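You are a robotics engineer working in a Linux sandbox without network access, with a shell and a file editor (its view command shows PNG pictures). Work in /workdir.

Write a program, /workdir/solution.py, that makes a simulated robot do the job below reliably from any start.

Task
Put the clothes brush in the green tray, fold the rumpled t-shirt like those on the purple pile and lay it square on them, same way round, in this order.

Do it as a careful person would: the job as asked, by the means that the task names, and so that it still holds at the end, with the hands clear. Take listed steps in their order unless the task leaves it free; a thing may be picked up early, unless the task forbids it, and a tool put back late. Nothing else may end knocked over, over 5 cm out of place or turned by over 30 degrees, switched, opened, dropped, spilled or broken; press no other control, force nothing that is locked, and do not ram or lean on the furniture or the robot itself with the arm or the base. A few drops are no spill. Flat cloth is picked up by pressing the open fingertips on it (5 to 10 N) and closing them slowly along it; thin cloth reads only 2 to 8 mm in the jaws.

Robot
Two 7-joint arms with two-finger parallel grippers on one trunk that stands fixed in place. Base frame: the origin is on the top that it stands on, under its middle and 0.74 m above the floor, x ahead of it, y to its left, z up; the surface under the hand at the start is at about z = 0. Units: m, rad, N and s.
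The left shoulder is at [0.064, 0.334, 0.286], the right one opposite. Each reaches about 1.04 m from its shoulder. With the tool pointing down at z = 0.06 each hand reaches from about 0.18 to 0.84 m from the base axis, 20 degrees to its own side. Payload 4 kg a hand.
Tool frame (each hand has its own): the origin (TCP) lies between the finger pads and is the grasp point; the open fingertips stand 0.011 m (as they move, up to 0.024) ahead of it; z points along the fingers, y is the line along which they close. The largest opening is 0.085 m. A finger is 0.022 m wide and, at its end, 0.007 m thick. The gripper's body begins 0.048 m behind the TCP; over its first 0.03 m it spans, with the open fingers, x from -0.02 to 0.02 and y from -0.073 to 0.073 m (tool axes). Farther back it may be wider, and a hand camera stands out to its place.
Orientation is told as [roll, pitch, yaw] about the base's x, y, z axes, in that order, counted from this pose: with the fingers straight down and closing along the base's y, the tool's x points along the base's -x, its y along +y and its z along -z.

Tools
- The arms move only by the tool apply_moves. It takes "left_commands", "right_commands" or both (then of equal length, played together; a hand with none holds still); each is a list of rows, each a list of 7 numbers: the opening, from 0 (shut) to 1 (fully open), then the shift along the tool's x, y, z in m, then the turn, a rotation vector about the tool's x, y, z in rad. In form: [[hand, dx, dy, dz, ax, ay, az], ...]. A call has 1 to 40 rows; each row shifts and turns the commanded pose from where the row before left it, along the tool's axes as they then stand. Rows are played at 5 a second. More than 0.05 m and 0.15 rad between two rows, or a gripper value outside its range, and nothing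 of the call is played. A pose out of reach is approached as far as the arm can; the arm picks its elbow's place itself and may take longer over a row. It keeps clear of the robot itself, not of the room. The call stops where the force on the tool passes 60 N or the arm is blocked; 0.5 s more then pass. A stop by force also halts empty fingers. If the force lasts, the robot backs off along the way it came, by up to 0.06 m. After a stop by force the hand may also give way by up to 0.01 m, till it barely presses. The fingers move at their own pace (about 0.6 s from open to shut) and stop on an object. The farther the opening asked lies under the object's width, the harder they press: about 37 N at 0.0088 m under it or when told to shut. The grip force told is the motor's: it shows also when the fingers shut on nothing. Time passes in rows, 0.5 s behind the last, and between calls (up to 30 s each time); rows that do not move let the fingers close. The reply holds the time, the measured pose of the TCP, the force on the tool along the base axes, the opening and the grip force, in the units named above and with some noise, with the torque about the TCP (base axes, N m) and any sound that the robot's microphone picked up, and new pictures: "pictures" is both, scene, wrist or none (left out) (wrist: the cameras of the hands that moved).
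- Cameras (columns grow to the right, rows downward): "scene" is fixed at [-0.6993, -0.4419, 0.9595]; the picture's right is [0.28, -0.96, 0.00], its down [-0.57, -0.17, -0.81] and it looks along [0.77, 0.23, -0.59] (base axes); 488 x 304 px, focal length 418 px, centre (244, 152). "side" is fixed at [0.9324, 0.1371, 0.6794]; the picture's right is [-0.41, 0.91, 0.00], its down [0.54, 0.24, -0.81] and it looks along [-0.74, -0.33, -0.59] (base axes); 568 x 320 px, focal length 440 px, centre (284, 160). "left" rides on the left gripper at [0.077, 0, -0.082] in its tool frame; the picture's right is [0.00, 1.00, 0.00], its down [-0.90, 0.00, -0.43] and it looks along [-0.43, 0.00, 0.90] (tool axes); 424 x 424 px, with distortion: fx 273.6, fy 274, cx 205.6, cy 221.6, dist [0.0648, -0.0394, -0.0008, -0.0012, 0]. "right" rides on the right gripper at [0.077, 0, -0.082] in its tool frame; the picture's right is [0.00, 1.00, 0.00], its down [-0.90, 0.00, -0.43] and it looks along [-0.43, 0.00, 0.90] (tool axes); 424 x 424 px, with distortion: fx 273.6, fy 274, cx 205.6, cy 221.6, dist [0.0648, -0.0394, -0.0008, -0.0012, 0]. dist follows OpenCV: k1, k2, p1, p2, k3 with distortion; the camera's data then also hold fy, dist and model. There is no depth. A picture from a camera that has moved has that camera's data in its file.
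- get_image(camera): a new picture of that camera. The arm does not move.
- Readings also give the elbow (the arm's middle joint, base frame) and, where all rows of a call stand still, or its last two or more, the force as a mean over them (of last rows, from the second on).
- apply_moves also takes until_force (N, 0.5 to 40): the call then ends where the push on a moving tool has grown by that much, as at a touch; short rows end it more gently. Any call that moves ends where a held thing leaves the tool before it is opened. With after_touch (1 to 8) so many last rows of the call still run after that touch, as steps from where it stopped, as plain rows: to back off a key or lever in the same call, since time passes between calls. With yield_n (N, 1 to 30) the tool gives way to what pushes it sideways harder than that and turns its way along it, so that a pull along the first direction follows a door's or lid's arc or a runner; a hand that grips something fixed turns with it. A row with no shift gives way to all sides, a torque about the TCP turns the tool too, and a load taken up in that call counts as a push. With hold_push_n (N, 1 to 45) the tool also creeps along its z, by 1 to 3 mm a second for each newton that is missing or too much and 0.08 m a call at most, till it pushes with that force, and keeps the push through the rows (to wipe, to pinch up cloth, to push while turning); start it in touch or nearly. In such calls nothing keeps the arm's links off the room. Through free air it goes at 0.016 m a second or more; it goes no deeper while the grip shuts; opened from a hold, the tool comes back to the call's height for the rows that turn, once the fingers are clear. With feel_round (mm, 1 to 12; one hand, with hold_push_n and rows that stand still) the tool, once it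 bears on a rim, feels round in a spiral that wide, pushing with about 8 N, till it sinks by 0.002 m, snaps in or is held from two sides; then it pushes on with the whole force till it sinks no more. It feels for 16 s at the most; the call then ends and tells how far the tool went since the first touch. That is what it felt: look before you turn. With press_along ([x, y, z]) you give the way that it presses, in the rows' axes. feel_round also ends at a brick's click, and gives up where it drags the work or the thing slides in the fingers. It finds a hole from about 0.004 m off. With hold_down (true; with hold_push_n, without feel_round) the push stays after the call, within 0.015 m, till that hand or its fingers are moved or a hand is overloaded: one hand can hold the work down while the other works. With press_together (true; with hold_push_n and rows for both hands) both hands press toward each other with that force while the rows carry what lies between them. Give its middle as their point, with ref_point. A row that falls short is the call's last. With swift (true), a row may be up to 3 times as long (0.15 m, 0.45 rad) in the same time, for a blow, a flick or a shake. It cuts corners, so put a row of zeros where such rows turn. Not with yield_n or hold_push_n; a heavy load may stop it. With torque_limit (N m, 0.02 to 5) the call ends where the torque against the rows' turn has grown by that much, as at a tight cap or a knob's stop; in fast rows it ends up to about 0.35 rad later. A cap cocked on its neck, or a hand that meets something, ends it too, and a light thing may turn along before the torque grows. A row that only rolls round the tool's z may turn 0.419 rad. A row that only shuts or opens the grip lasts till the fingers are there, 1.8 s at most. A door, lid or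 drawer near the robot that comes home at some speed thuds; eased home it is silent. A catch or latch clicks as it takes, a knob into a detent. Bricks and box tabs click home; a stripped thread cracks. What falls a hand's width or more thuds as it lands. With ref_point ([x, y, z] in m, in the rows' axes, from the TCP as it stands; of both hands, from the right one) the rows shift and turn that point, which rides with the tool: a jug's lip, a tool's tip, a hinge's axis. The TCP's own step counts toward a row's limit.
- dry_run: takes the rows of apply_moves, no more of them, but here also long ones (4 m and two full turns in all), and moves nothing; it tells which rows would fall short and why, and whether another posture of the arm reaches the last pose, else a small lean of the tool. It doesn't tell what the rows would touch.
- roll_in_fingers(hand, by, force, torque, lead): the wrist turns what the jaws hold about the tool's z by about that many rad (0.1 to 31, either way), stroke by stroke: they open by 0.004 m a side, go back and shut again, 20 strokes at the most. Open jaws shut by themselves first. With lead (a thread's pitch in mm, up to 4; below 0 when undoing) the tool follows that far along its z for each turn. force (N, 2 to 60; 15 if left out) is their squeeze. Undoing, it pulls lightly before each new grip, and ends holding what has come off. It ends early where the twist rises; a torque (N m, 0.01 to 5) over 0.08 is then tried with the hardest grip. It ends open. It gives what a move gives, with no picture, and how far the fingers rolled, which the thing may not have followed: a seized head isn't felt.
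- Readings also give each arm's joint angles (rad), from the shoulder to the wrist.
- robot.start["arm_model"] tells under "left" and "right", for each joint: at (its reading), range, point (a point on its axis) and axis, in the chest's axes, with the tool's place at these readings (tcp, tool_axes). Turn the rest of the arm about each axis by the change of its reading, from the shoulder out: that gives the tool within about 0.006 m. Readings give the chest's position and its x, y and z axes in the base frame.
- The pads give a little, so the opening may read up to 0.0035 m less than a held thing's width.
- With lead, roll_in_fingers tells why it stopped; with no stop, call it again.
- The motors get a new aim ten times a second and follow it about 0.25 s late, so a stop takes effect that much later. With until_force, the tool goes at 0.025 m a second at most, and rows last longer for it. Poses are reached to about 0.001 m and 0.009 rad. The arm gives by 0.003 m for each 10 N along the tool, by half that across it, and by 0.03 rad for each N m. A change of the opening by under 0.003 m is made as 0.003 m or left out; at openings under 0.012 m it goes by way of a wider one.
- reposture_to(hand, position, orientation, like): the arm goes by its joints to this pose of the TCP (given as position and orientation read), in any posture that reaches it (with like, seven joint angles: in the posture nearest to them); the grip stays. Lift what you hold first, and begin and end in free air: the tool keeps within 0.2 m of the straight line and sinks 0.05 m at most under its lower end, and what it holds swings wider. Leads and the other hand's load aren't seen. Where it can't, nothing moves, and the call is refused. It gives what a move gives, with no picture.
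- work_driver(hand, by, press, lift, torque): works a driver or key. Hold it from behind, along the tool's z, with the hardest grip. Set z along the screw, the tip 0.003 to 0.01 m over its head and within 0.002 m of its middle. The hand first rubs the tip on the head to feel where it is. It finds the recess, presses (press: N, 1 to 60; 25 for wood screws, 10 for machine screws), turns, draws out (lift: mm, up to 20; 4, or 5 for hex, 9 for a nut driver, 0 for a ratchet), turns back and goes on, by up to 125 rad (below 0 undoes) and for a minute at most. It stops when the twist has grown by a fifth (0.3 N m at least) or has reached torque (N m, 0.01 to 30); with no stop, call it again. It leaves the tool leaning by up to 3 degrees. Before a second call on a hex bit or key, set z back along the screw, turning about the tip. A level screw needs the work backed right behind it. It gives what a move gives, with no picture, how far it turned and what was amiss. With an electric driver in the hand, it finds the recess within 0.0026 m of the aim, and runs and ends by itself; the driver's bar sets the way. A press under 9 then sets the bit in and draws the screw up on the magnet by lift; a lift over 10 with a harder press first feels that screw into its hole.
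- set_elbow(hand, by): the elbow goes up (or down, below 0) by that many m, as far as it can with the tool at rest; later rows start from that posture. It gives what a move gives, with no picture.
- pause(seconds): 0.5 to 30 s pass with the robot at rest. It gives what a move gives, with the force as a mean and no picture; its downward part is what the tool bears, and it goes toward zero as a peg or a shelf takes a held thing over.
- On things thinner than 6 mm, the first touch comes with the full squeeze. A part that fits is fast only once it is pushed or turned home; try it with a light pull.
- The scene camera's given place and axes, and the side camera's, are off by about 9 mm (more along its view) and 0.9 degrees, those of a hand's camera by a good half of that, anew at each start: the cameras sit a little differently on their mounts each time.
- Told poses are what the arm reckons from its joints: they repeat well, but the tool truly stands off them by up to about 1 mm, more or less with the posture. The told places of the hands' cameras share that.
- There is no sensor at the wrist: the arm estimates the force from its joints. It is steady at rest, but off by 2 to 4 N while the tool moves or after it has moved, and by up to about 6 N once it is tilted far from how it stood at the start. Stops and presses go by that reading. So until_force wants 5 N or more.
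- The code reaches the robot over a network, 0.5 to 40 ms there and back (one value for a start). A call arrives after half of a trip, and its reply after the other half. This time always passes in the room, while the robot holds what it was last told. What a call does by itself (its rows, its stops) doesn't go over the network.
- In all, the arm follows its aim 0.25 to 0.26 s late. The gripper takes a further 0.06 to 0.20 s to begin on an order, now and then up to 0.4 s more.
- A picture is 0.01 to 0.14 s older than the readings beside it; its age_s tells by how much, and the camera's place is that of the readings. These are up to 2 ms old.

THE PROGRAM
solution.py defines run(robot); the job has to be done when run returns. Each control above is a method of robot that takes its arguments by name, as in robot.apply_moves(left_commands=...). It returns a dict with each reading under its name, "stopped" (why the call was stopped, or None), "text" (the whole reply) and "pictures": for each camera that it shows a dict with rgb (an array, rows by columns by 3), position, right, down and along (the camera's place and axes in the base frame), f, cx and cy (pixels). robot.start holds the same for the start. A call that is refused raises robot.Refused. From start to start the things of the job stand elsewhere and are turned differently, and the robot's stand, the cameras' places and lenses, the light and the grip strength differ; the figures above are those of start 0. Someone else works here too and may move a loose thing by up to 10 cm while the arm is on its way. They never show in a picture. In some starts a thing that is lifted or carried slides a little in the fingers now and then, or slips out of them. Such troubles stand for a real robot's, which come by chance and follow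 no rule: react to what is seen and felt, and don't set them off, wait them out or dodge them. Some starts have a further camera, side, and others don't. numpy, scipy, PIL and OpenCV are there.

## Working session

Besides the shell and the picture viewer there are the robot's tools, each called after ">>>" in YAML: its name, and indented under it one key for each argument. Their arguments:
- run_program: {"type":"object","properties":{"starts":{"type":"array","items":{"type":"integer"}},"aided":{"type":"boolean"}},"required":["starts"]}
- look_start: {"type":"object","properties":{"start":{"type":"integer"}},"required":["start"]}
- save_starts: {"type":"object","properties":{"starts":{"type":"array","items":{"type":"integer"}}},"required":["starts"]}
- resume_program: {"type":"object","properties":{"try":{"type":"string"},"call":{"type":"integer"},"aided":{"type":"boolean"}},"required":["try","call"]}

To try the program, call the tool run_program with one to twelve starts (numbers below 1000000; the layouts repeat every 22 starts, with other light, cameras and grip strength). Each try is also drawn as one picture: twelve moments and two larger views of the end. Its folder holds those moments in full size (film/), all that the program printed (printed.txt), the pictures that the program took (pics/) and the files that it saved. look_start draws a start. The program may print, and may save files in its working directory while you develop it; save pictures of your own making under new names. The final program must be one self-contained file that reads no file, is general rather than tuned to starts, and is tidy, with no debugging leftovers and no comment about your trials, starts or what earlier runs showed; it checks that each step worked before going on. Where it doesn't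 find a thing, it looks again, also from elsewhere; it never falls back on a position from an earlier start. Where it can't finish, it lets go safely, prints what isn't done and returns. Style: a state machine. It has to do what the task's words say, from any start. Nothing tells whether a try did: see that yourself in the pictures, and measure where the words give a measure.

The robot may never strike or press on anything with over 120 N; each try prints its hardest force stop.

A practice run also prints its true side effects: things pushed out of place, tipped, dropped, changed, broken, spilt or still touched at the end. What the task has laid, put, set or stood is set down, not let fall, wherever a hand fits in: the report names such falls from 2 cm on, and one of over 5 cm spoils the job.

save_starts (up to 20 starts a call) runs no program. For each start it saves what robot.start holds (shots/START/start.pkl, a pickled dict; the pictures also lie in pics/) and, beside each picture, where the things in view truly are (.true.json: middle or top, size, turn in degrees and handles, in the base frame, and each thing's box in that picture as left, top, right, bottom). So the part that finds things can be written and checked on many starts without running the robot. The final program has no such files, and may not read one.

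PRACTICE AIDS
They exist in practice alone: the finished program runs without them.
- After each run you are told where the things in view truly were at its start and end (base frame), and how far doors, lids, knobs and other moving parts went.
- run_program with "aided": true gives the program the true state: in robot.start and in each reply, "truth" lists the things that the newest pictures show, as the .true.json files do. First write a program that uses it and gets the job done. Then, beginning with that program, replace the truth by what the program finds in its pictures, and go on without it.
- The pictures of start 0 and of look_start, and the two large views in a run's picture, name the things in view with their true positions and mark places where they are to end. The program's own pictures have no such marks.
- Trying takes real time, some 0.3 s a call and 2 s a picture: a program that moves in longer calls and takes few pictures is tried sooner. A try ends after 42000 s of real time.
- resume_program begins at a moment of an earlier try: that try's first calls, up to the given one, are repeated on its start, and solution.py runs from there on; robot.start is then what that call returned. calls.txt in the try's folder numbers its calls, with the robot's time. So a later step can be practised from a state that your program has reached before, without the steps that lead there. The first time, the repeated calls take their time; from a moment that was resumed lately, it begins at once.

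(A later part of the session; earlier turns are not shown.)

```bash
cd /workdir && cat dev/src/60_job.py
```

```text
# ----------------------------------------------------------------------------- the job

class Job:
    """The state machine. Each state is a method that does its step and returns the next state."""

    STEPS = "put the brush in the green tray", "fold the t-shirt", "lay it on the pile"
    MAX_SETBACKS, MAX_PINCHES = 20, 60

    def __init__(self, robot):
        self.site = Site()
        self.arms = Arms(robot, self.site)
        self.eyes = Eyes(robot, self.arms)
        self.to_do = list(self.STEPS)
        self.fallback = self.survey
        self.surveys = self.setbacks = self.pinches = 0
        self.brush = self.brush_hand = self.brush_tilt = None
        self.expected = None  # points where the shirt should be
        self.held_at = []  # where the hands last let go of it
        self.laid, self.face = None, 0  # how they laid it out, and its upper side: 1 the front, -1 the back, 0 unknown
        self.cloth = self.lies = self.lie = self.ready = self.strip = self.strategy = self.pile_print = None
        self.hangs, self.first_side, self.first_folds, self.shallow_pinches, self.over_pile = [], 0, 0, 0, False

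    def run(self):
        state = self.survey
        while state and self.setbacks <= self.MAX_SETBACKS and self.pinches <= self.MAX_PINCHES:
            try:
                state = state()
            except (Setback, ValueError, IndexError) as setback:  # the last two: an outline that can't be measured
                print(f"{state.__name__}: {setback}")
                self.setbacks += 1
                self.let_go()
                state = self.fallback
        self.let_go()
        try:
            self.arms.travel({})
        except Setback as setback:
            print(f"The arms stay where they are: {setback}")
        print("Not done: " + "; ".join(self.to_do) if self.to_do else "Done.")

    # ------------------------------------------------------------------------- finding things

    def survey(self):
        """Look all round, and find the table and the things on it."""
        self.fallback = self.survey
        views = self.eyes.survey((0.3, 0.37, 0.25)[self.surveys % 3])
        self.surveys += 1
        self.site.chart(views)
        within = self.site.within()
        pile, tray = pick_out_pile(views, within), find_tray(views, within)
        if pile is None or tray is None:
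            raise Setback("the pile or the tray was not found")
        self.site.arrange(pile, tray)
        shirt, _ = self.shirt_in(views)
        self.expected, self.strategy = GRID[self.site.room > 0 if shirt is None else shirt], None
        if len(self.to_do) < 3:
            return self.inspect
        self.brush = (find_brush(views, pile.mask(0.06), PILE_HEIGHT + BRUSH_HEIGHT)
                      or find_brush(views, self.site.within(-0.01), BRUSH_HEIGHT))
        if self.brush is None:
            raise Setback("the brush was not found")
        return self.take_brush

    def follow_moves(self, view):
        """Note it if this view shows the pile or the tray in a new place."""
        pile, tray = self.site.pile, self.site.tray
        labels = view.from_above(PILE_HEIGHT)
        if np.mean(labels[pile.mask(-0.015)] == TABLE) > 0.15 and np.mean(labels[pile.mask(0.03)] == UNSEEN) < 0.2:
            moved, misfit = find_pile([view], pile.centre)
            pile = moved if misfit < 0.009 else pile
        tray = find_tray([view], self.site.within()) or tray
        if abs(pile.centre - self.site.pile.centre) + abs(tray.centre - self.site.tray.centre) > 0.012:
            self.site.arrange(pile, tray)
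            self.strategy = None

    def shirt_in(self, views):
        """The shirt's silhouette in these views (or None), and the labels that it was cut from."""
        labels = np.zeros(GRID.shape, np.uint8)
        for view in views:
            seen = np.where(view.shadow(self.site.pile, PILE_HEIGHT), UNSEEN, view.from_above(0.004))
            labels = np.where(labels == UNSEEN, seen, labels)
        found = patches(solid((labels == PURPLE) & self.site.within(0.012)), 0.012)
        return (found[0] if found else None), labels

    def see_shirt(self):
        """Look until the whole shirt has been seen."""
        views, wanted = [], self.expected
        never_seen = self.site.room < 0.012
        for _ in range(3):
            views.append(self.eyes.look(wanted, unlike=views))
            self.follow_moves(views[-1])
            shirt, labels = self.shirt_in(views)
            blind = (labels == UNSEEN) & ~never_seen & (True if shirt is None else outside(shirt) < 0.012)
            if area(blind) < 2e-4:
                break
            wanted = GRID[blind]
        if shirt is None:
            self.fallback, self.over_pile = self.take_off if self.over_pile else self.survey, False
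            raise Setback("the shirt was not found")
        self.over_pile = False
        self.cloth = Cloth(shirt, (outside(shirt) < -0.012) & np.isin(labels, (TABLE, ELSE)), labels == UNSEEN)
        self.expected = self.cloth.points
        return self.cloth

    def check_beneath(self, hand, mask, kinds, height, around):
        """Before going down: make sure that a thing is still where it was, and nothing else has come."""
        labels = self.eyes.view(hand).from_above(height)
        near, distance = (np.abs(GRID - around) < 0.09) & (labels != UNSEEN), outside(mask)
        inside, beside = near & (distance < -0.008), near & (distance > 0.02) & (self.site.room > 0.03)
        if np.isin(labels[inside], (TABLE, FLOOR)).sum() > 0.4 * inside.sum() + 10 \
                or np.isin(labels[beside], kinds).sum() > 0.25 * beside.sum() + 20:
            raise Setback("something has been moved")

    # ------------------------------------------------------------------------- the brush

    def see_brush(self):
        """The brush from close by, and the height of its back."""
        views = []
        for height in (0.46, 0.66):
            views.insert(0, self.eyes.look(self.brush.corners(0.03 * height / 0.2), height, unlike=views))
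            self.follow_moves(views[0])
            for top in (PILE_HEIGHT + BRUSH_HEIGHT, BRUSH_HEIGHT):
                within = self.site.within(-0.01) if top == BRUSH_HEIGHT else self.site.pile.mask(0.1)
                brush = find_brush(views, within, top)
                if brush and (top == BRUSH_HEIGHT or at(self.site.pile.mask(), brush.centre)):
                    self.brush = brush
                    return brush, top
        self.fallback = self.survey
        raise Setback("the brush was not found")

    def brush_in_tray(self):
        return at(self.site.tray.mask(-0.002), self.brush.corners(-0.004)).all()

    def aim_at_brush(self, hand, top):
        """From just above it: the sideways shift that centres the fingers on the brush."""
        brush, seen = self.brush, self.eyes.view(hand).from_above(top)
        wood = np.isin(seen, WOODEN) & brush.mask(0.02)
        if area(wood) > 5e-4:
            shift = 1j * brush.along * np.median(cross(brush.along, GRID[wood] - brush.centre))
            if wood[replace(brush, centre=brush.centre + shift).mask(-0.006) & (seen != UNSEEN)].mean() > 0.7:
                return shift
        raise Setback("the brush has been moved")

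    def take_brush(self):
        self.fallback = self.take_brush
        brush, top = self.see_brush()
        if self.brush_in_tray():
            return self.check_brush
        height = top - 0.009
        hand, self.brush_tilt, axes = plan_brush(self.site, brush, height)
        self.brush_hand = hand
        self.arms.travel({hand: (xyz(brush.centre, height + 0.1), axes)}, 0.072)
        self.arms.follow(self.arms.straight({hand: xyz(self.aim_at_brush(hand, top), -0.06)}, 0.03))
        self.arms.play(self.arms.straight({hand: [0, 0, -0.04]}, 0.02), until_force=8)
        self.arms.set_fingers([hand], 0.022)
        self.arms.follow(self.arms.straight({hand: [0, 0, 0.24 - height]}))
        if not 0.028 < self.arms.width(hand) < 0.052:
            raise Setback("the brush is not in the fingers")
        return self.place_brush

    def place_brush(self):
        hand = self.brush_hand
        for _ in range(3):
            tray = self.site.tray
            cost, axes = plan_into_tray(self.site, hand, self.brush_tilt)
            if cost >= UNFIT:
                raise Setback("the tray is out of reach")
            self.arms.travel({hand: (xyz(tray.centre, 0.24), axes)})
            self.brush = replace(self.brush, centre=tray.centre)
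            self.arms.follow(self.arms.straight({hand: [0, 0, -0.1]}))
            labels = self.eyes.view(hand).from_above(TRAY_HEIGHT / 2)
            if area((labels == GREEN) & ~tray.mask(0.018) & tray.mask(0.15)) < 5e-4 \
                    and area((labels == TABLE) & tray.mask(-0.018)) < 5e-4:
                break
            self.arms.rise([hand], 0.24)
            self.follow_moves(self.eyes.look(tray.corners(0.1)))
        else:
            raise Setback("the tray was not found under the brush")
        self.arms.follow(self.arms.straight({hand: [0, 0, -0.08]}, 0.025))
        self.arms.play(self.arms.straight({hand: [0, 0, -0.038]}, 0.02), until_force=5)
        self.arms.set_fingers([hand], 0.062)
        self.arms.rise([hand])
        return self.check_brush

    def check_brush(self):
        self.see_brush()
        if not self.brush_in_tray():
            raise Setback("the brush is not in the tray")
        return self.inspect

    # ------------------------------------------------------------------------- handling cloth

    def pinch(self, plan, thick=False, opening=0.04):
        """Go to a plan's first points, press the fingertips on the cloth there, and close them."""
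        if plan.cost >= UNFIT:
            raise Setback("the shirt cannot be reached for this step")
        arms, low = self.arms, plan.part(1)
        self.pinches, self.laid, self.face = self.pinches + 1, None, 0
        arms.travel(plan.part(0), opening)
        for hand, (position, _) in low.items():
            if position[2] < PILE_HEIGHT:
                self.check_beneath(hand, self.cloth.mask, (PURPLE, GREEN), 0.015 if thick else 0.005, flat(position))
        last = 0.04 if thick else 0.03
        arms.trace({hand: ([position + [0, 0, last]], [axes]) for hand, (position, axes) in low.items()}, 0.035)
        if thick:
            arms.play(arms.straight(dict.fromkeys(low, [0, 0, -last]), rows=2), until_force=8)
        else:
            arms.follow({hand: (position + np.outer([0.016, 0.007, 0], [0, 0, 1]), [axes] * 3)
                         for hand, (position, axes) in low.items()})
        arms.follow(arms.straight(dict.fromkeys(low, [0, 0, 0.002]), rows=5),
                    dict.fromkeys(low, np.linspace(opening, 0, 6)[1:]))
        self.check_grip(low)

    def check_grip(self, hands):
        if not all(self.arms.holds(hand) for hand in hands):
            raise Setback("the cloth is not in the fingers")

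    def carry(self, paths, step):
        self.arms.trace(paths, step)
        self.check_grip(paths)

    def release(self, plan):
        """Let go, stroke the pinched pleat out forwards, and take the hands away."""
        arms, hands = self.arms, list(plan.paths)
        self.held_at = [flat(arms.pose[hand][0]) for hand in hands]
        arms.set_fingers(hands, 0.024)
        arms.trace(plan.part(slice(-2, -1)), 0.016)
        arms.trace({hand: ([positions[-2] + [0, 0, 0.04], positions[-1]], axes[-2:])
                    for hand, (positions, axes) in plan.paths.items()}, 0.045)

    def lay(self, plan, thick=False, stretch=0.0):
        """Hang the shirt up and lay it out; two hands first pull it taut, by `stretch` at most."""
        arms, top = self.arms, LIFT_ROWS + 1
        self.pinch(plan, thick)
        self.expected = plan.lands
        if len(plan.paths) == 2:
            slack = (0.045 + stretch / 2) * np.clip((np.arange(len(plan.paths["left"][0])) - 1) / LIFT_ROWS, 0, 1)
            self.carry(plan.widened(-slack).part(slice(2, top + 1)), 0.07)
            line = flat(plan.paths["left"][0][top] - plan.paths["right"][0][top])
            pull = xyz(unit(line) * (0.045 + stretch) / 2, 0)
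            arms.play(arms.straight({"left": pull, "right": -pull}, 0.01), until_force=5)
            self.check_grip(HANDS)
            plan = plan.widened(abs(flat(arms.pose["left"][0] - arms.pose["right"][0])) - abs(line) - 0.008)
        else:
            self.carry(plan.part(slice(2, top + 1)), 0.08)
        self.carry(plan.part(slice(top, -2)), 0.055)
        self.release(plan)

    def let_go(self):
        """Set down what the hands hold on a free part of the table, open them and lift them clear."""
        arms = self.arms
        for attempt in (self.carry_aside, self.set_down, lambda: arms.set_fingers(HANDS, 0.06),
                        lambda: arms.rise(HANDS, 0.2)):
            try:
                attempt()
            except Setback as setback:
                print(f"letting go: {setback}")

    def carry_aside(self):
        """If a hand is up with a load, take it to where the table is free."""
        arms = self.arms
        loaded = [hand for hand in HANDS if arms.holds(hand) and arms.pose[hand][0][2] > 0.095]
        if not loaded:
            return
        hand = min(loaded, key=lambda hand: abs(abs(flat(arms.pose[hand][0]) - BASE[hand]) - 0.45))
        arms.set_fingers([OTHER[hand]], 0.06)
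        (position, axes), places = arms.pose[hand], GRID[::4, ::4][self.site.room[::4, ::4] > 0]
        turned = turn_about(2, np.angle((places - BASE[hand]) / (flat(position) - BASE[hand]))) @ axes
        best = np.argmin(at(self.site.ease[hand] + ramp(self.site.room, 0.2, 0.1), places) + np.abs(places - flat(position))
                         + posture(hand, xyz(places, 0.3), turned)[1])
        place = places[best]
        arms.travel({hand: (xyz(place, 0.3), turned[best])})
        self.expected, self.held_at = Box(place, 1, 0.3, 0.3).corners(), []
        if len(self.to_do) == 3:
            self.brush = replace(self.brush, centre=place)

    def set_down(self):
        arms = self.arms
        heights = {hand: arms.pose[hand][0][2] for hand in HANDS if arms.holds(hand)}
        if heights and min(heights.values()) > 0.04:
            arms.play(arms.straight(dict.fromkeys(heights, [0, 0, min(0.14 - min(heights.values()), 0)]), 0.03))
            arms.play(arms.straight({hand: [0, 0, 0.027 - arms.pose[hand][0][2]] for hand in heights}), until_force=6)

    # ------------------------------------------------------------------------- spreading the shirt

    def inspect(self):
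        """See how the shirt lies, and choose what to do with it."""
        self.fallback = self.inspect
        self.to_do = list(self.STEPS[1:])
        cloth = self.see_shirt()
        self.ready = {side: lie for side in (1, -1) if (lie := cloth.ready_side(side))}
        return self.fold_first if self.ready and self.first_folds < 3 else self.make_out

    def make_out(self):
        """Find the shirt's parts in its silhouette, or else from how it was laid."""
        cloth, self.first_folds = self.cloth, 0
        plain, misfit = fit_lie(cloth.mask, creased=False)
        self.lies = [cloth.trunk_lie(MIDDLE, plain.spread(MIDDLE), plain.turn)]
        if not (misfit < 0.024 and cloth.is_flat(self.lies[0], 1) and cloth.is_flat(self.lies[0], -1)):
            creased, creased_misfit = fit_lie(cloth.mask, creased=True)
            lie, misfit = (creased, creased_misfit) if creased_misfit < 0.8 * misfit else (plain, misfit)
            self.lies = [lie] if misfit < 0.016 else []
            if self.laid and area(cloth.mask) > 0.7 * area(OFF_SHIRT < 0):
                self.lies.insert(int(misfit < 0.012), cloth.trunk_lie(MIDDLE, self.laid.spread(MIDDLE), self.laid.turn))
        if self.lies:
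            return self.spread
        return self.open_strip if len(self.held_at) == 1 else self.draw_out

    def planner(self):
        self.strategy = self.strategy or Strategy(self.site)
        return self.strategy

    def draw_out(self):
        """Lift the shirt by the corner farthest from where it was last held, and lay it out long."""
        cloth, held = self.cloth, self.held_at or [self.cloth.middle]
        far = {tip: off_segment(tip, held[0], held[-1]) for tip in cloth.tips()}
        grips = [replace(cloth.tip_grip(tip), doubt=30 * (max(far.values()) - far[tip])) for tip in far]
        plan = plan_draw_out(self.site, cloth.middle, grips)
        if plan.cost >= UNFIT:
            inner = GRID[outside(cloth.mask) < -0.012]
            ease = np.min([at(self.site.ease[hand], inner) for hand in HANDS], 0)
            plan = plan_draw_out(self.site, cloth.middle, [Grip(inner[ease.argmin()], 1)])
        self.lay(plan, thick=True)
        return self.inspect

    def open_strip(self):
        """Take a strip by both its ends, so that it unrolls."""
        tips = self.cloth.tips()
        ends = max(((a, b) for a in tips for b in tips), key=lambda pair: abs(pair[0] - pair[1]))
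        if abs(ends[0] - ends[1]) < NECK.imag:
            return self.draw_out
        plan = plan_open_strip(self.site, self.cloth, [self.cloth.tip_grip(tip) for tip in ends])
        if plan.cost >= UNFIT:
            return self.draw_out
        self.lay(plan, stretch=0.07)
        return self.inspect

    def spread(self):
        """Take the shirt by two known parts, and lay it out flat, in the end face up."""
        for self.lie in self.lies:
            face = self.cloth.face(self.lie) or self.face
            hang, plan = self.planner().plan_hang(self.cloth, self.lie, face, self.hangs[-3:])
            if plan.cost < UNFIT:
                self.hangs.append(hang)
                self.lay(plan, stretch=0.015)
                self.laid, turned_over = self.strategy.outcome(hang, plan.lay)
                self.face = -face if turned_over else face
                return self.inspect
        return self.draw_out

    # ------------------------------------------------------------------------- folding

    def start_over(self, reason):
        print(f"Spreading the shirt again: {reason}")
        self.held_at = []
        return self.inspect

    def fold_first(self):
        """Hang the shirt from one side's crease, and lay it with that side beneath where it can be stacked from."""
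        self.first_side, plan = self.planner().plan_first_fold(self.cloth, self.ready)
        if plan.cost >= 1.5 * HARDEST_FOLD:
            if len(self.ready) == 2:
                self.strategy.learn(self.ready[1], plan.cost)
            return self.make_out
        self.first_folds += 1
        self.pinch(plan)
        self.expected = plan.lands
        self.carry(plan.part(slice(2, -7)), 0.045)
        self.carry(plan.part(slice(-7, -2)), 0.03)
        self.release(plan)
        return self.check_first

    def check_first(self):
        self.fallback = self.check_first
        cloth = self.see_shirt()
        self.lie = cloth.ready_side(-self.first_side)
        if not self.lie or not cloth.is_folded(self.lie, self.first_side):
            return self.start_over("the first side fold is off")
        return self.fold_second

    def fold_second(self):
        """Fold the other side under, where the shirt lies."""
        grips = self.cloth.crease_grips(self.lie, -self.first_side, last=True)
        plan = plan_second_fold(self.site, grips["foot"].point, grips["yoke"].point, -self.first_side)
        if plan.cost >= UNFIT:
            return self.start_over("the second side cannot be reached")
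        self.pinch(plan)
        self.carry(plan.part(slice(2, -2)), 0.03)
        self.release(plan)
        self.shallow_pinches = 0
        return self.check_strip

    def check_strip(self):
        self.fallback = self.check_strip
        self.strip = self.see_shirt().neat_strip(1j * self.lie.turn)
        return self.stack if self.strip else self.start_over("the side folds are off")

    # ------------------------------------------------------------------------- stacking

    def see_pile(self):
        views = []
        for height in (0.5, 0.6):
            views.insert(0, self.eyes.look(self.site.pile.corners(0.03), height, unlike=views))
            pile, misfit = find_pile(views, self.site.pile.centre)
            self.pile_print = print_on(pile, merged(views, PILE_HEIGHT))
            if misfit < 0.007 and self.pile_print is not None:
                aside = cross(pile.along, self.pile_print - pile.centre) - EMBLEM_ASIDE  # side faces mislead the outline
                self.site.arrange(replace(pile, centre=pile.centre + 1j * pile.along * aside), self.site.tray)
                return
        self.fallback = self.survey
        raise Setback("the pile was not found")

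    def stack(self):
        """Lift the strip by its cross fold, and lay it on the pile."""
        self.see_pile()
        strip = self.strip
        plan = plan_stack(self.site, strip.centre + strip.along * (strip.length / 2 - CHEST), strip.along,
                          0.001 - 0.001 * self.shallow_pinches)
        if plan.cost >= UNFIT:
            return self.start_over("the folded shirt cannot be reached")
        self.pinch(plan, opening=0.052 + 0.004 * self.shallow_pinches)
        if min(map(self.arms.width, HANDS)) < 0.0042 and self.shallow_pinches < 2:
            self.shallow_pinches += 1
            self.release(plan.undone())
            return self.check_strip
        self.over_pile = True
        self.carry(plan.part(slice(2, -2)), 0.035)
        self.release(plan)
        self.to_do = list(self.STEPS[2:])
        return self.check_stack

    def check_stack(self):
        """Nothing may stick out beyond the pile, and the print has to be where the pile's was."""
        self.fallback, pile = self.check_stack, self.site.pile
        labels = self.eyes.look(pile.corners(0.03), 0.5).from_above(PILE_HEIGHT + 0.012)
        stack = patches(solid(labels == PURPLE) | pile.mask(), 0)[0]
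        emblem = print_on(pile, labels)
        bounds = replace(pile, width=pile.width + 0.01).mask(0.022)
        width = np.ptp(np.quantile(cross(pile.along, GRID[stack]), [0.001, 0.999]))
        if (stack & ~bounds).sum() > 5 or width > PILE_WIDTH + 0.028 or emblem is None \
                or abs(emblem - self.pile_print) > 0.035:
            return self.take_off
        self.to_do = []
        return None

    def take_off(self):
        """Lift the shirt off the pile by its middle, to fold it again."""
        print("The shirt does not lie neatly on the pile.")
        self.fallback, pile = self.inspect, self.site.pile
        grips = [Grip(pile.centre - 0.03 * pile.along, pile.along * turn, PILE_HEIGHT + 0.004) for turn in (1, 1j)]
        self.over_pile, self.expected = True, GRID[self.site.room > 0.1]
        self.lay(plan_draw_out(self.site, pile.centre, grips), thick=True)
        return self.inspect


def run(robot):
    Job(robot).run()
```

```bash
cd /workdir && cat dev/src/40_shirt.py && cat dev/hooks.py
```

```text
# ----------------------------------------------------------------------------- the shirt

# The spread shirt in its own plane: x across, y from the hem to the collar.
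HEM, ARMPIT, CUFF, SLEEVE = 0.157, 0.157 + 0.25j, 0.2 + 0.243j, 0.245 + 0.322j
NECK, THROAT = 0.055 + 0.425j, 0.408j
HALF_OUTLINE = np.array([HEM, ARMPIT, CUFF, SLEEVE, NECK])
OUTLINE = np.concatenate([HALF_OUTLINE, [THROAT], -np.conj(HALF_OUTLINE[::-1])])
OFF_SHIRT = outside(drawn(OUTLINE))
MIDDLE = 0.22j
EMBLEM, EMBLEM_MIDDLE, EMBLEM_ASIDE = Box(0.289j, 1j, 0.08, 0.125), 0.282j, 0.003
# Where the shirt is taken hold of: a point, and the way in from there. Foot and yoke are on a side fold's crease.
HOLDS = {"hem": (HEM, unit(-1 + 1j)), "sleeve": (SLEEVE, unit(-1 - 0.22j)),
         "shoulder": (0.13 + 0.384j, unit(-0.51 - 0.86j)), "foot": (0.078 + 0.022j, 0), "yoke": (0.072 + 0.37j, 0)}
INSET = 0.024  # of a pinch, from the outline
STRIP_WIDTH = 0.162  # with both sides folded; it widens a little when it is lifted


def sided(own, side):
    return own if side > 0 else -np.conj(own)


def hold_point(name, side):
    point, inward = HOLDS[name]
    return sided(point + INSET * inward, side)


@dataclass
class Lie:
    """How the shirt lies: placed at `origin`, turned by `turn`, and flat but for one crease.

    What would be to the right of the line through `crease` along `ridge` is folded over to its left.
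    The fields may be arrays, to try many lies at once.
    """
    origin: complex
    turn: complex
    crease: complex = -9j
    ridge: complex = 1

    def spread(self, own):
        return self.origin + self.turn * own

    def own(self, point):
        return (point - self.origin) / self.turn

    def depth(self, point):
        return cross(self.ridge, point - self.crease)

    def across(self, point):
        return mirror(point, self.crease, self.ridge)

    def place(self, own):
        point = self.spread(own)
        return np.where(self.depth(point) < 0, self.across(point), point)

    def layers(self, point):
        """The signed distances of a point from the unfolded part and from the flap."""
        return at(OFF_SHIRT, self.own(point)), at(OFF_SHIRT, self.own(self.across(point)))

    def off(self, point):
        return np.maximum(np.minimum(*self.layers(point)), -self.depth(point))

    def falls_open(self, first, second):
        """Whether the shirt's body is rid of the crease when it hangs from these two of its own points."""
        if self.depth(self.spread(np.array([HEM, -HEM, ARMPIT + 0.1j, -np.conj(ARMPIT + 0.1j), THROAT]))).min() > -0.015:
            return True
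        sides, line = np.sign(self.depth(self.spread(np.array([first, second])))), unit(second - first)
        down = self.turn * 1j * line * np.sign(cross(line, MIDDLE - first))
        return sides[0] != sides[1] or sides[0] * cross(self.ridge, down) < -0.4


def fit_lie(mask, creased):
    """The lie that best explains a silhouette, and its misfit in metres."""
    distance, contour = outside(mask), border(mask)
    edge, outline, middle = spaced(contour, 64), spaced(OUTLINE, 56), GRID[mask].mean()
    rng = np.random.default_rng(0)

    def lies(params):
        x, y, angle, offset, slant = np.moveaxis(params[..., None], -2, 0)
        turn, ridge = np.exp(1j * angle), np.exp(1j * slant)
        return Lie(x + 1j * y - turn * MIDDLE, turn, middle - 1j * ridge * offset, ridge)

    def misfit(params):
        lie = lies(params)
        return (np.clip(at(distance, lie.place(outline)), 0, 0.04).mean(1)
                + np.minimum(np.abs(lie.off(edge)), 0.04).mean(1))

    creases = [(9.0, 0.0)]
    if creased:
        ring = flat(cv2.approxPolyDP(np.float32(xyz(hull(contour), 0)[:, :2]), 0.01, True)[:, 0])
        sides = np.roll(ring, -1) - ring
        creases = [(cross(unit(sides[k]), middle - ring[k]), np.angle(sides[k]))
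                   for k in np.argsort(-np.abs(sides))[:7] if abs(sides[k]) > 0.07]
    fits = [minimise(misfit, rng.uniform(-1, 1, (4000, 5)) * [0.12, 0.12, np.pi, 0, 0]
                     + [middle.real, middle.imag, 0, *crease], [0.02, 0.02, 0.12, 0.006, 0.03]) for crease in creases]
    params, cost = min(fits, key=lambda fit: fit[1])
    return Lie(*(complex(value[0]) for value in vars(lies(params)).values())), cost


@dataclass
class Grip:
    """A place to pinch, and the direction for the jaws to close in."""
    point: complex
    closing: complex
    height: float = 0.002  # of the fingertips
    doubt: float = 0.0  # the cost of its perhaps taking the wrong part


class Cloth:
    """The shirt as seen from above: its silhouette, what shows of its print, and the cells that were hidden."""

    def __init__(self, mask, emblem, hidden):
        self.mask, self.emblem, self.hidden, self.points = mask, emblem, hidden, GRID[mask]
        self.middle = self.points.mean()

    @staticmethod
    def extreme(points, outward):
        reach = dot(outward, points)
        foremost = (reach > reach.max() - 0.005) & (np.abs(points - points[reach.argmax()]) < 0.04)
        return points[foremost].mean() + 0.003 * outward

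    def edge(self, near, outward, breadth=FINGER_WIDTH):
        """Where a line through a point leaves the cloth."""
        offsets = (self.points - near) / outward
        offsets = offsets[(np.abs(offsets.real) < 0.06) & (np.abs(offsets.imag) < breadth / 2)]
        if not len(offsets):
            raise Setback("an edge of the shirt was not found")
        return near + outward * (offsets.real.max() + CELL / 2)

    def tip_grip(self, tip, inset=0.014):
        inward = unit(self.points[np.abs(self.points - tip) < 0.05].mean() - tip)
        return Grip(tip + inset * inward, 1j * inward)

    def tips(self):
        """The corners that stick out."""
        found = []
        for outward in np.exp(1j * np.arange(0, 2 * np.pi, 0.13)):
            tip = self.extreme(self.points, outward)
            bulk = np.mean(at(self.mask, tip + 0.04 * np.exp(1j * np.arange(0, 2 * np.pi, 0.1))))
            found.append((bulk, tip))
        tips = []
        for bulk, tip in sorted(found, key=lambda entry: entry[0]):
            if (bulk < 0.42 or len(tips) < 2) and at(self.mask, self.tip_grip(tip, 0.012).point) \
                    and all(abs(tip - other) > 0.05 for other in tips):
                tips.append(tip)
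        return tips

    def hold_grip(self, lie, hold, partner):
        """The grip on a named part, or None if the part is missing or lies amid other cloth."""
        own, inward = (sided(value, hold[1]) for value in HOLDS[hold[0]])
        point = complex(lie.place(own))
        outward, closing = (unit(point - complex(lie.place(own + 0.005 * way)))
                            for way in (inward, 1j * unit(hold_point(*partner) - hold_point(*hold))))
        near = self.points[np.abs(self.points - point) < 0.05]
        if len(near) < 30:
            return None
        if lie.depth(point) < 0.05:
            tip = self.extreme(near, lie.ridge * np.sign(dot(lie.ridge, point - self.middle)))
            return self.tip_grip(tip, 0.02) if abs(tip - point) < 0.042 and hold[0] != "shoulder" else None
        if hold[0] == "shoulder":
            near = near[np.abs(cross(outward, near - point)) < 0.012]
        tip = self.extreme(near, outward) if len(near) else np.inf
        if abs(tip - point) > 0.035:
            return None
        if max(lie.layers(point - INSET * outward)) < 0.02:  # with both fingers well in, the upper part comes alone
            return None if hold[0] == "shoulder" else Grip(tip - 1.6 * INSET * outward, outward, doubt=3.0)
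        return Grip(tip - INSET * outward, outward if hold[0] == "hem" else closing)  # a pleat along it rolls a hem

    def crease_grips(self, lie, side, last=False):
        """The grips for folding one side under. The `last` side makes up for the other being wide or narrow."""
        points = {}
        for name in ("foot", "yoke"):
            own = hold_point(name, side)
            if last:
                opposite = lie.own(self.edge(lie.spread(hold_point(name, -side)), -side * lie.turn))
                own += 0.6 * side * np.clip(STRIP_WIDTH / 2 - abs(opposite.real), -0.016, 0.01)
            points[name] = lie.spread(own)
        points["foot"] = self.edge(points["foot"], -1j * lie.turn) + 1j * lie.turn * HOLDS["foot"][0].imag
        return {name: Grip(point, lie.turn) for name, point in points.items()}

    def squared(self, along):
        """A strip's box, with its axis near `along`, and how far its long edges bulge out of straight lines."""
        for _ in range(3):
            offsets = (self.points - self.middle) / along
            start, end = np.quantile(offsets.real, [0.002, 0.998])
            places = np.linspace(start + 0.02, end - 0.035, 16)
            lines, bulges = [], []
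            for side in (1, -1):
                edge = side * np.array([(side * offsets.imag[np.abs(offsets.real - x) < 0.008]).max() for x in places])
                seen = ~at(self.hidden, self.middle + along * (places + 1j * (edge + side * 0.01)))
                seen |= seen.sum() < 5
                lines.append(np.polyval(stats.siegelslopes(edge[seen], places[seen]), places))
                bulges.append(seen * side * (edge - lines[-1]))
            slope, shift = np.polyfit(places, np.mean(lines, 0), 1)
            box = Box(self.middle + along * ((start + end) / 2 * (1 + 1j * slope) + 1j * shift),
                      along * unit(1 + 1j * slope), end - start + CELL / 2, np.max(lines[0] - lines[1] + sum(bulges)))
            along = box.along
        return box, np.array(bulges)

    def neat_strip(self, along):
        """The box of the shirt, collar towards `along`, if both its sides are neatly folded; or else None."""
        box, bulges = self.squared(along)
        emblem = (GRID[self.emblem] - box.centre) / box.along
        straight = bulges.max() < 0.015 and bulges.min() > -0.03 and bulges[:, 7:].min() > -0.016
        sized = -0.016 < box.width - STRIP_WIDTH < 0.029 and abs(box.length - NECK.imag) < 0.025
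        centred = len(emblem) > 30 and abs(emblem.imag.mean() - EMBLEM_ASIDE) < 0.017
        return box if straight and sized and centred else None

    def trunk_lie(self, pivot, near, turn=0j, side=0):
        """The lie that puts an own point near a place and fits the body's edges, or those of one side of it."""
        trunk = spaced(OUTLINE, 100)
        trunk = trunk[(np.abs(trunk.real) < HEM + 0.001) & (side * trunk.real > -0.055)]
        centre, turn, _ = fit_outline(trunk - pivot, self.mask, self.hidden, near, 0.03, turn)
        return Lie(centre - turn * pivot, turn)

    def is_flat(self, lie, side):
        """Whether one side of the body and its middle lie flat; the sleeve may be tucked in."""
        off, across = lie.off(GRID), side * lie.own(GRID).real
        missing = (outside(self.mask | self.hidden) > 0.004) & (off < -0.01) & (across > -0.055) & (across < 0.125)
        return area(missing) < 2e-4 and area(self.mask & (off > 0.03) & (across > -0.055)) < 3e-4

    def ready_side(self, side):
        """The lie of the shirt if it is face up and this side can be folded, or else None."""
        if area(self.emblem) < 8e-4:
            return None
        emblem = GRID[self.emblem].mean()
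        lie = self.trunk_lie(EMBLEM_MIDDLE, emblem, side=side)
        pleated = np.ptp(lie.own(GRID[self.emblem]).real) < 0.88 * EMBLEM.width
        in_place = abs(lie.own(emblem) - EMBLEM_MIDDLE) < 0.026
        return lie if in_place and not pleated and self.is_flat(lie, side) else None

    def is_folded(self, lie, side):
        """Whether this side is folded at its crease, and the other side's sleeve lies out."""
        sleeve = lie.spread(-side * 0.176 + 1j * np.linspace(0.25, 0.34, 10))
        beyond = self.mask & (side * lie.own(GRID).real > STRIP_WIDTH / 2 + 0.017)
        return area(beyond) < 3e-4 and at(self.mask | self.hidden, sleeve).any()

    def face(self, lie):
        """1 if the unfolded part lies with its print up, -1 if down, 0 if that can't be told."""
        printed = GRID[self.emblem]
        near_emblem = EMBLEM.mask(0.025)
        up, down = (at(near_emblem, lie.own(points)).sum() * CELL ** 2 for points in (printed, lie.across(printed)))
        if max(up, down) > 4e-4:
            return 1 if up > down else -1
        own = GRID[EMBLEM.mask()]
        bare = np.maximum(*lie.layers(lie.place(own))) > 0.015
        if bare.mean() < 0.3:
            return 0
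        return -1 if np.median(lie.depth(lie.spread(own[bare]))) > 0 else 1




# ============================================================ development hooks (not in the final program)
import builtins,re,os,pickle,time
_log=open('log.txt','a',buffering=1)
def print(*a): builtins.print(*a,file=_log)
START=int((re.findall(r'start(\d+)',os.getcwd()) or ['0'])[-1])
def _v(a,n): return '['+' '.join('%.*f'%(n,x) for x in a)+']'
def _c(z): return '(%.3f,%.3f)'%(np.real(z),np.imag(z))
_send=Arms.send
def send(self,commands,options):
    t0=self.reply['t']; w=time.time(); m=_send(self,commands,options); r=self.reply
    print('   t%.1f +%.1f r%.0f n%d'%(r['t'],r['t']-t0,time.time()-w,len(next(iter(commands.values())))),*[k[:5] for k,v in options.items() if v],*['%s %s F%s w%.1f dq%s'%(h[0],_v(r[h+'_position'],3),_v(r[h+'_ft_force'],0),1e3*r[h+'_grip_width'],_v((self.joints(h)-posture(h,*self.measured(h))[0])[[0,2,4]],1)) for h in HANDS if h+'_commands' in commands],'miss %.0f'%(1e3*m) if m>0.008 else '',(r['stopped'] or '').split(';')[0][:110])
    extra=[l for l in r['text'].split('\n') if l and not l.startswith(('t:','left_','right_','chest','stopped')) and 'joints allow' not in l]
    if extra: print('      !',' | '.join(extra)[:400])
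    return m
Arms.send=send
class Spy:
    def __init__(s,r): s.r=r
    def __getattr__(s,k): return getattr(s.r,k)
    def reposture_to(s,**k):
        w=time.time()
        try: r=s.r.reposture_to(**k)
        except s.r.Refused as e: print('      ! reposture refused',k['hand'],_v(k['position'],2),str(e)[:200]); raise
        print('   t%.1f r%.0f repost'%(r['t'],time.time()-w),k['hand'][0],_v(r[k['hand']+'_position'],3),'dq %.2f'%np.abs(np.array(r[k['hand']+'_joint angles'])-k['like']).max(),r['stopped'] or ''); return r
_init=Job.__init__
def __init__(self,robot): _init(self,Spy(robot))
Job.__init__=__init__
RUN=int((re.findall(r'runs/(\d+)_',os.getcwd()) or ['0'])[-1])
_look=Eyes.look; LAST=[]
def look(self,points,height=0.66,unlike=()):
    v=_look(self,points,height,unlike); LAST.append(v); del LAST[:-3]; return v
Eyes.look=look
_me=mounting_error
def mounting_error(v): e=_me(v); print('mount',_v(e*1e3,0)); return e
_aim=Job.aim_at_brush
def aim_at_brush(self,hand,top): s=_aim(self,hand,top); print('  aim',_c(s)); return s
Job.aim_at_brush=aim_at_brush
NIMG=[0]
def picture(job,name,z=0.004,lines=(),dots=(),centre=None,view=None):
    v=view or LAST[-1]; im=v.from_above(z,v.picture['rgb'])[:,:,::-1]; K=2
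    c=job.cloth.middle if centre is None else centre; i,j=cell(c); i=int(np.clip(i,90,309)); j=int(np.clip(j,90,459))
    fine=GRID[i-90,j-90]+CELL/K*(np.arange(180*K)[:,None]+1j*np.arange(180*K))
    im=cv2.remap(v.picture['rgb'],*v.pixels(xyz(fine,z)),cv2.INTER_CUBIC)[:,:,::-1].copy()
    def px(p): q=(np.atleast_1d(p)-fine[0,0])/CELL*K; return np.int32(np.round(np.stack([q.imag,q.real],-1)))
    for l,col in lines: cv2.polylines(im,[px(l)],False,col,1)
    for d,col in dots: cv2.circle(im,px(d)[0].tolist(),3,col,1)
    im=np.ascontiguousarray(im[::-1,::-1]); cv2.putText(im,'%d %s'%(START,name),(3,352),0,0.45,(255,255,255),1)
    NIMG[0]+=1; cv2.imwrite('d_%02d.png'%NIMG[0],im); print('picture',NIMG[0],name)
_pinch=Job.pinch
def pinch(self,plan,thick=False,opening=0.04):
    lines=[]; dots=[]
    if plan.paths:
        for h,(P,A) in plan.paths.items():
            col=(0,255,0) if h=='left' else (0,128,255); p=flat(P[1]+TIP/2*A[1][:,2]); lines+=[(p+np.array([-0.02,0.02])*flat(A[1][:,1]),col)]; dots+=[(flat(P[-3]),col)]
            print('  plan',h,_c(p),'->',_c(flat(P[-3])),'lean %.2f max %.2f end %.2f cost %.2f'%(np.arccos(-A[1][2,2]),np.arccos(-A[1:-1,2,2]).max(),np.arccos(-A[-3][2,2]),plan.cost))
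    if STATE[0]=='fold_first': self.lie=self.ready[self.first_side]
    if STATE[0] in('spread','fold_first','fold_second'): lines.append((self.lie.place(spaced(OUTLINE,150)),(0,200,200)))
    if STATE[0]=='stack': lines.append((self.strip.corners()[[0,1,2,3,0]],(0,200,200)))
    tag=STATE[0]+('_'+''.join(n[:2] for n,_ in self.hangs[-1]) if STATE[0]=='spread' else '')
    picture(self,tag+' %.1f'%plan.cost,lines=lines,dots=dots,view=SHIRTVIEW[0])
    _pinch(self,plan,thick,opening)
Job.pinch=pinch
_sqd=Cloth.squared
def squared(self,along):
    b,r=_sqd(self,along); o=(self.points-b.centre)/b.along; print('  squared %.3f x %.3f ragged %.0f/%.0f turn %.1f'%(b.length,b.width,1e3*r.max(),1e3*r.min(),np.degrees(np.angle(b.along/along))),'widths',_v([1e3*np.ptp(o.imag[np.abs(o.real-y)<0.008]) if (np.abs(o.real-y)<0.008).any() else 0 for y in(-.19,-.1,0,.1,.165)],0),'print',_c(((GRID[self.emblem]-b.centre)/b.along).mean()) if self.emblem.any() else ''); return b,r
Cloth.squared=squared
def film(self,name,at_=None):
    for cam in [c for c in('scene','side') if c in self.arms.robot.start['pictures']][-1:]:
        try: p=self.arms.robot.get_image(camera=cam)['pictures'][cam]
        except KeyError: return
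        o=np.array([p['right'],p['down'],p['along']])@(at_-p['position']); u,v=o[:2]/o[2]*p['f']+[p['cx'],p['cy']]; k=0.45*p['f']/o[2]/360
        im=cv2.warpAffine(p['rgb'][:,:,::-1],np.array([[k,0,u-180*k],[0,k,v-180*k]]),(360,360),flags=cv2.INTER_CUBIC|cv2.WARP_INVERSE_MAP)
        cv2.putText(im,'%d %s'%(START,name),(3,352),0,0.5,(255,255,255),1); cv2.imwrite('f_%02d_%s.png'%(NIMG[0],name),im)
def pile_picture(job,name,z=0.07):
    v=LAST[-1]; pile=job.site.pile; N=360; size=0.34; t=np.linspace(-size/2,size/2,N); fine=pile.centre+pile.along*(-t[:,None]-1j*t[None,:])
    im=cv2.remap(v.picture['rgb'],*v.pixels(xyz(fine,z)),cv2.INTER_CUBIC)[:,:,::-1].copy(); q=(pile.corners()-pile.centre)/pile.along
    cv2.polylines(im,[np.int32(np.round(np.stack([-q.imag/size+.5,-q.real/size+.5],-1)*(N-1)))],True,(0,255,255),1)
    cv2.putText(im,'%d %s'%(START,name),(3,352),0,0.5,(255,255,255),1); cv2.imwrite('p_%02d_%s.png'%(NIMG[0],name),im)
    pickle.dump((v.picture,v.axes,v.labels,pile.__dict__),open('p_%02d_%s.pkl'%(NIMG[0],name),'wb'))
_sb=Job.see_brush
def see_brush(self):
    b,t=_sb(self); o=(b.corners()-self.site.tray.centre)/self.site.tray.along; print('  brush',_c(b.centre),'%.3f x %.3f top %.3f in tray %.3f %.3f'%(b.length,b.width,t,np.abs(o.real).max(),np.abs(o.imag).max())); return b,t
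Job.see_brush=see_brush
_sp=Job.see_pile
def see_pile(self): r=_sp(self); pile_picture(self,'before',0.058); return r
Job.see_pile=see_pile
_cs=Job.check_stack
def check_stack(self):
    try: return _cs(self)
    finally:
        pile_picture(self,'after'); film(self,'after',xyz(self.site.pile.centre,0.05)); pile=self.site.pile; L=LAST[-1].from_above(PILE_HEIGHT+0.012); o=(GRID[patches(solid(L==PURPLE)&pile.mask(0.1),0)[0]]-pile.centre)/pile.along; e=print_on(pile,L)
        print('  stack along %.0f %.0f across %.0f %.0f'%tuple(1e3*np.array([o.real.min(),o.real.max(),o.imag.min(),o.imag.max()])),'print',_c((e-self.pile_print)/pile.along) if e else None)
Job.check_stack=check_stack
_so=Job.start_over
def start_over(self,reason): picture(self,'bad',view=SHIRTVIEW[0],lines=[(self.lie.place(spaced(OUTLINE,150)),(0,200,200))] if self.lie else []); return _so(self,reason)
Job.start_over=start_over
SHIRTVIEW=[None]; _see=Job.see_shirt
def see_shirt(self):
    n=[0]; first=[]; old=self.eyes.look
    def l(*a,**k): v=old(*a,**k); first.append(v); return v
    self.eyes.look=l
    try: c=_see(self)
    finally: del self.eyes.look
    SHIRTVIEW[0]=first[0]; b=Box.around(c.mask); print('shirt area %.4f box %.3f x %.3f print %.4f views %d'%(area(c.mask),b.length,b.width,area(c.emblem),len(first)),_c(c.middle))
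    pickle.dump((np.packbits(c.mask),np.packbits(c.emblem),np.packbits(c.hidden),self.site.pile.__dict__,self.site.tray.__dict__),open('m_%02d.pkl'%(NIMG[0]+1),'wb')); return c
Job.see_shirt=see_shirt
_fit=fit_lie
def fit_lie(mask,creased):
    l,c=_fit(mask,creased); print('  fit',creased,'%.1f'%(1e3*c)); return l,c
_isf=Cloth.is_folded
def is_folded(self,lie,side):
    r=_isf(self,lie,side); own=lie.own(self.points); print('  folded',r,side,*[_v([1e3*(s*own.real)[np.abs(own.imag-y)<0.012].max(initial=0) for y in(.02,.11,.2,.29,.37)],0) for s in(side,-side)],'y %.0f %.0f'%(1e3*own.imag.min(),1e3*own.imag.max()),'print',_c(lie.own(GRID[self.emblem]).mean()) if self.emblem.any() else '')
    return r
Cloth.is_folded=is_folded
STATE=['']
def _wrap(name):
    f=getattr(Job,name)
    def g(self):
        STATE[0]=name; print('==',name,'t',self.arms.reply['t'])
        try: return f(self)
        except (ValueError,IndexError):
            import traceback; print('   TRACE',traceback.format_exc()); raise
    g.__name__=name; setattr(Job,name,g)
_arr=Site.arrange
def arrange(self,pile,tray): print('  pile',_c(pile.centre),'%.0f'%np.degrees(np.angle(pile.along)),'tray',_c(tray.centre)); _arr(self,pile,tray)
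Site.arrange=arrange
def finish_hooks():
    for n in [n for n in 'survey take_brush place_brush check_brush inspect make_out draw_out open_strip spread fold_first check_first fold_second check_strip stack check_stack take_off'.split() if hasattr(Job,n)]: _wrap(n)
```

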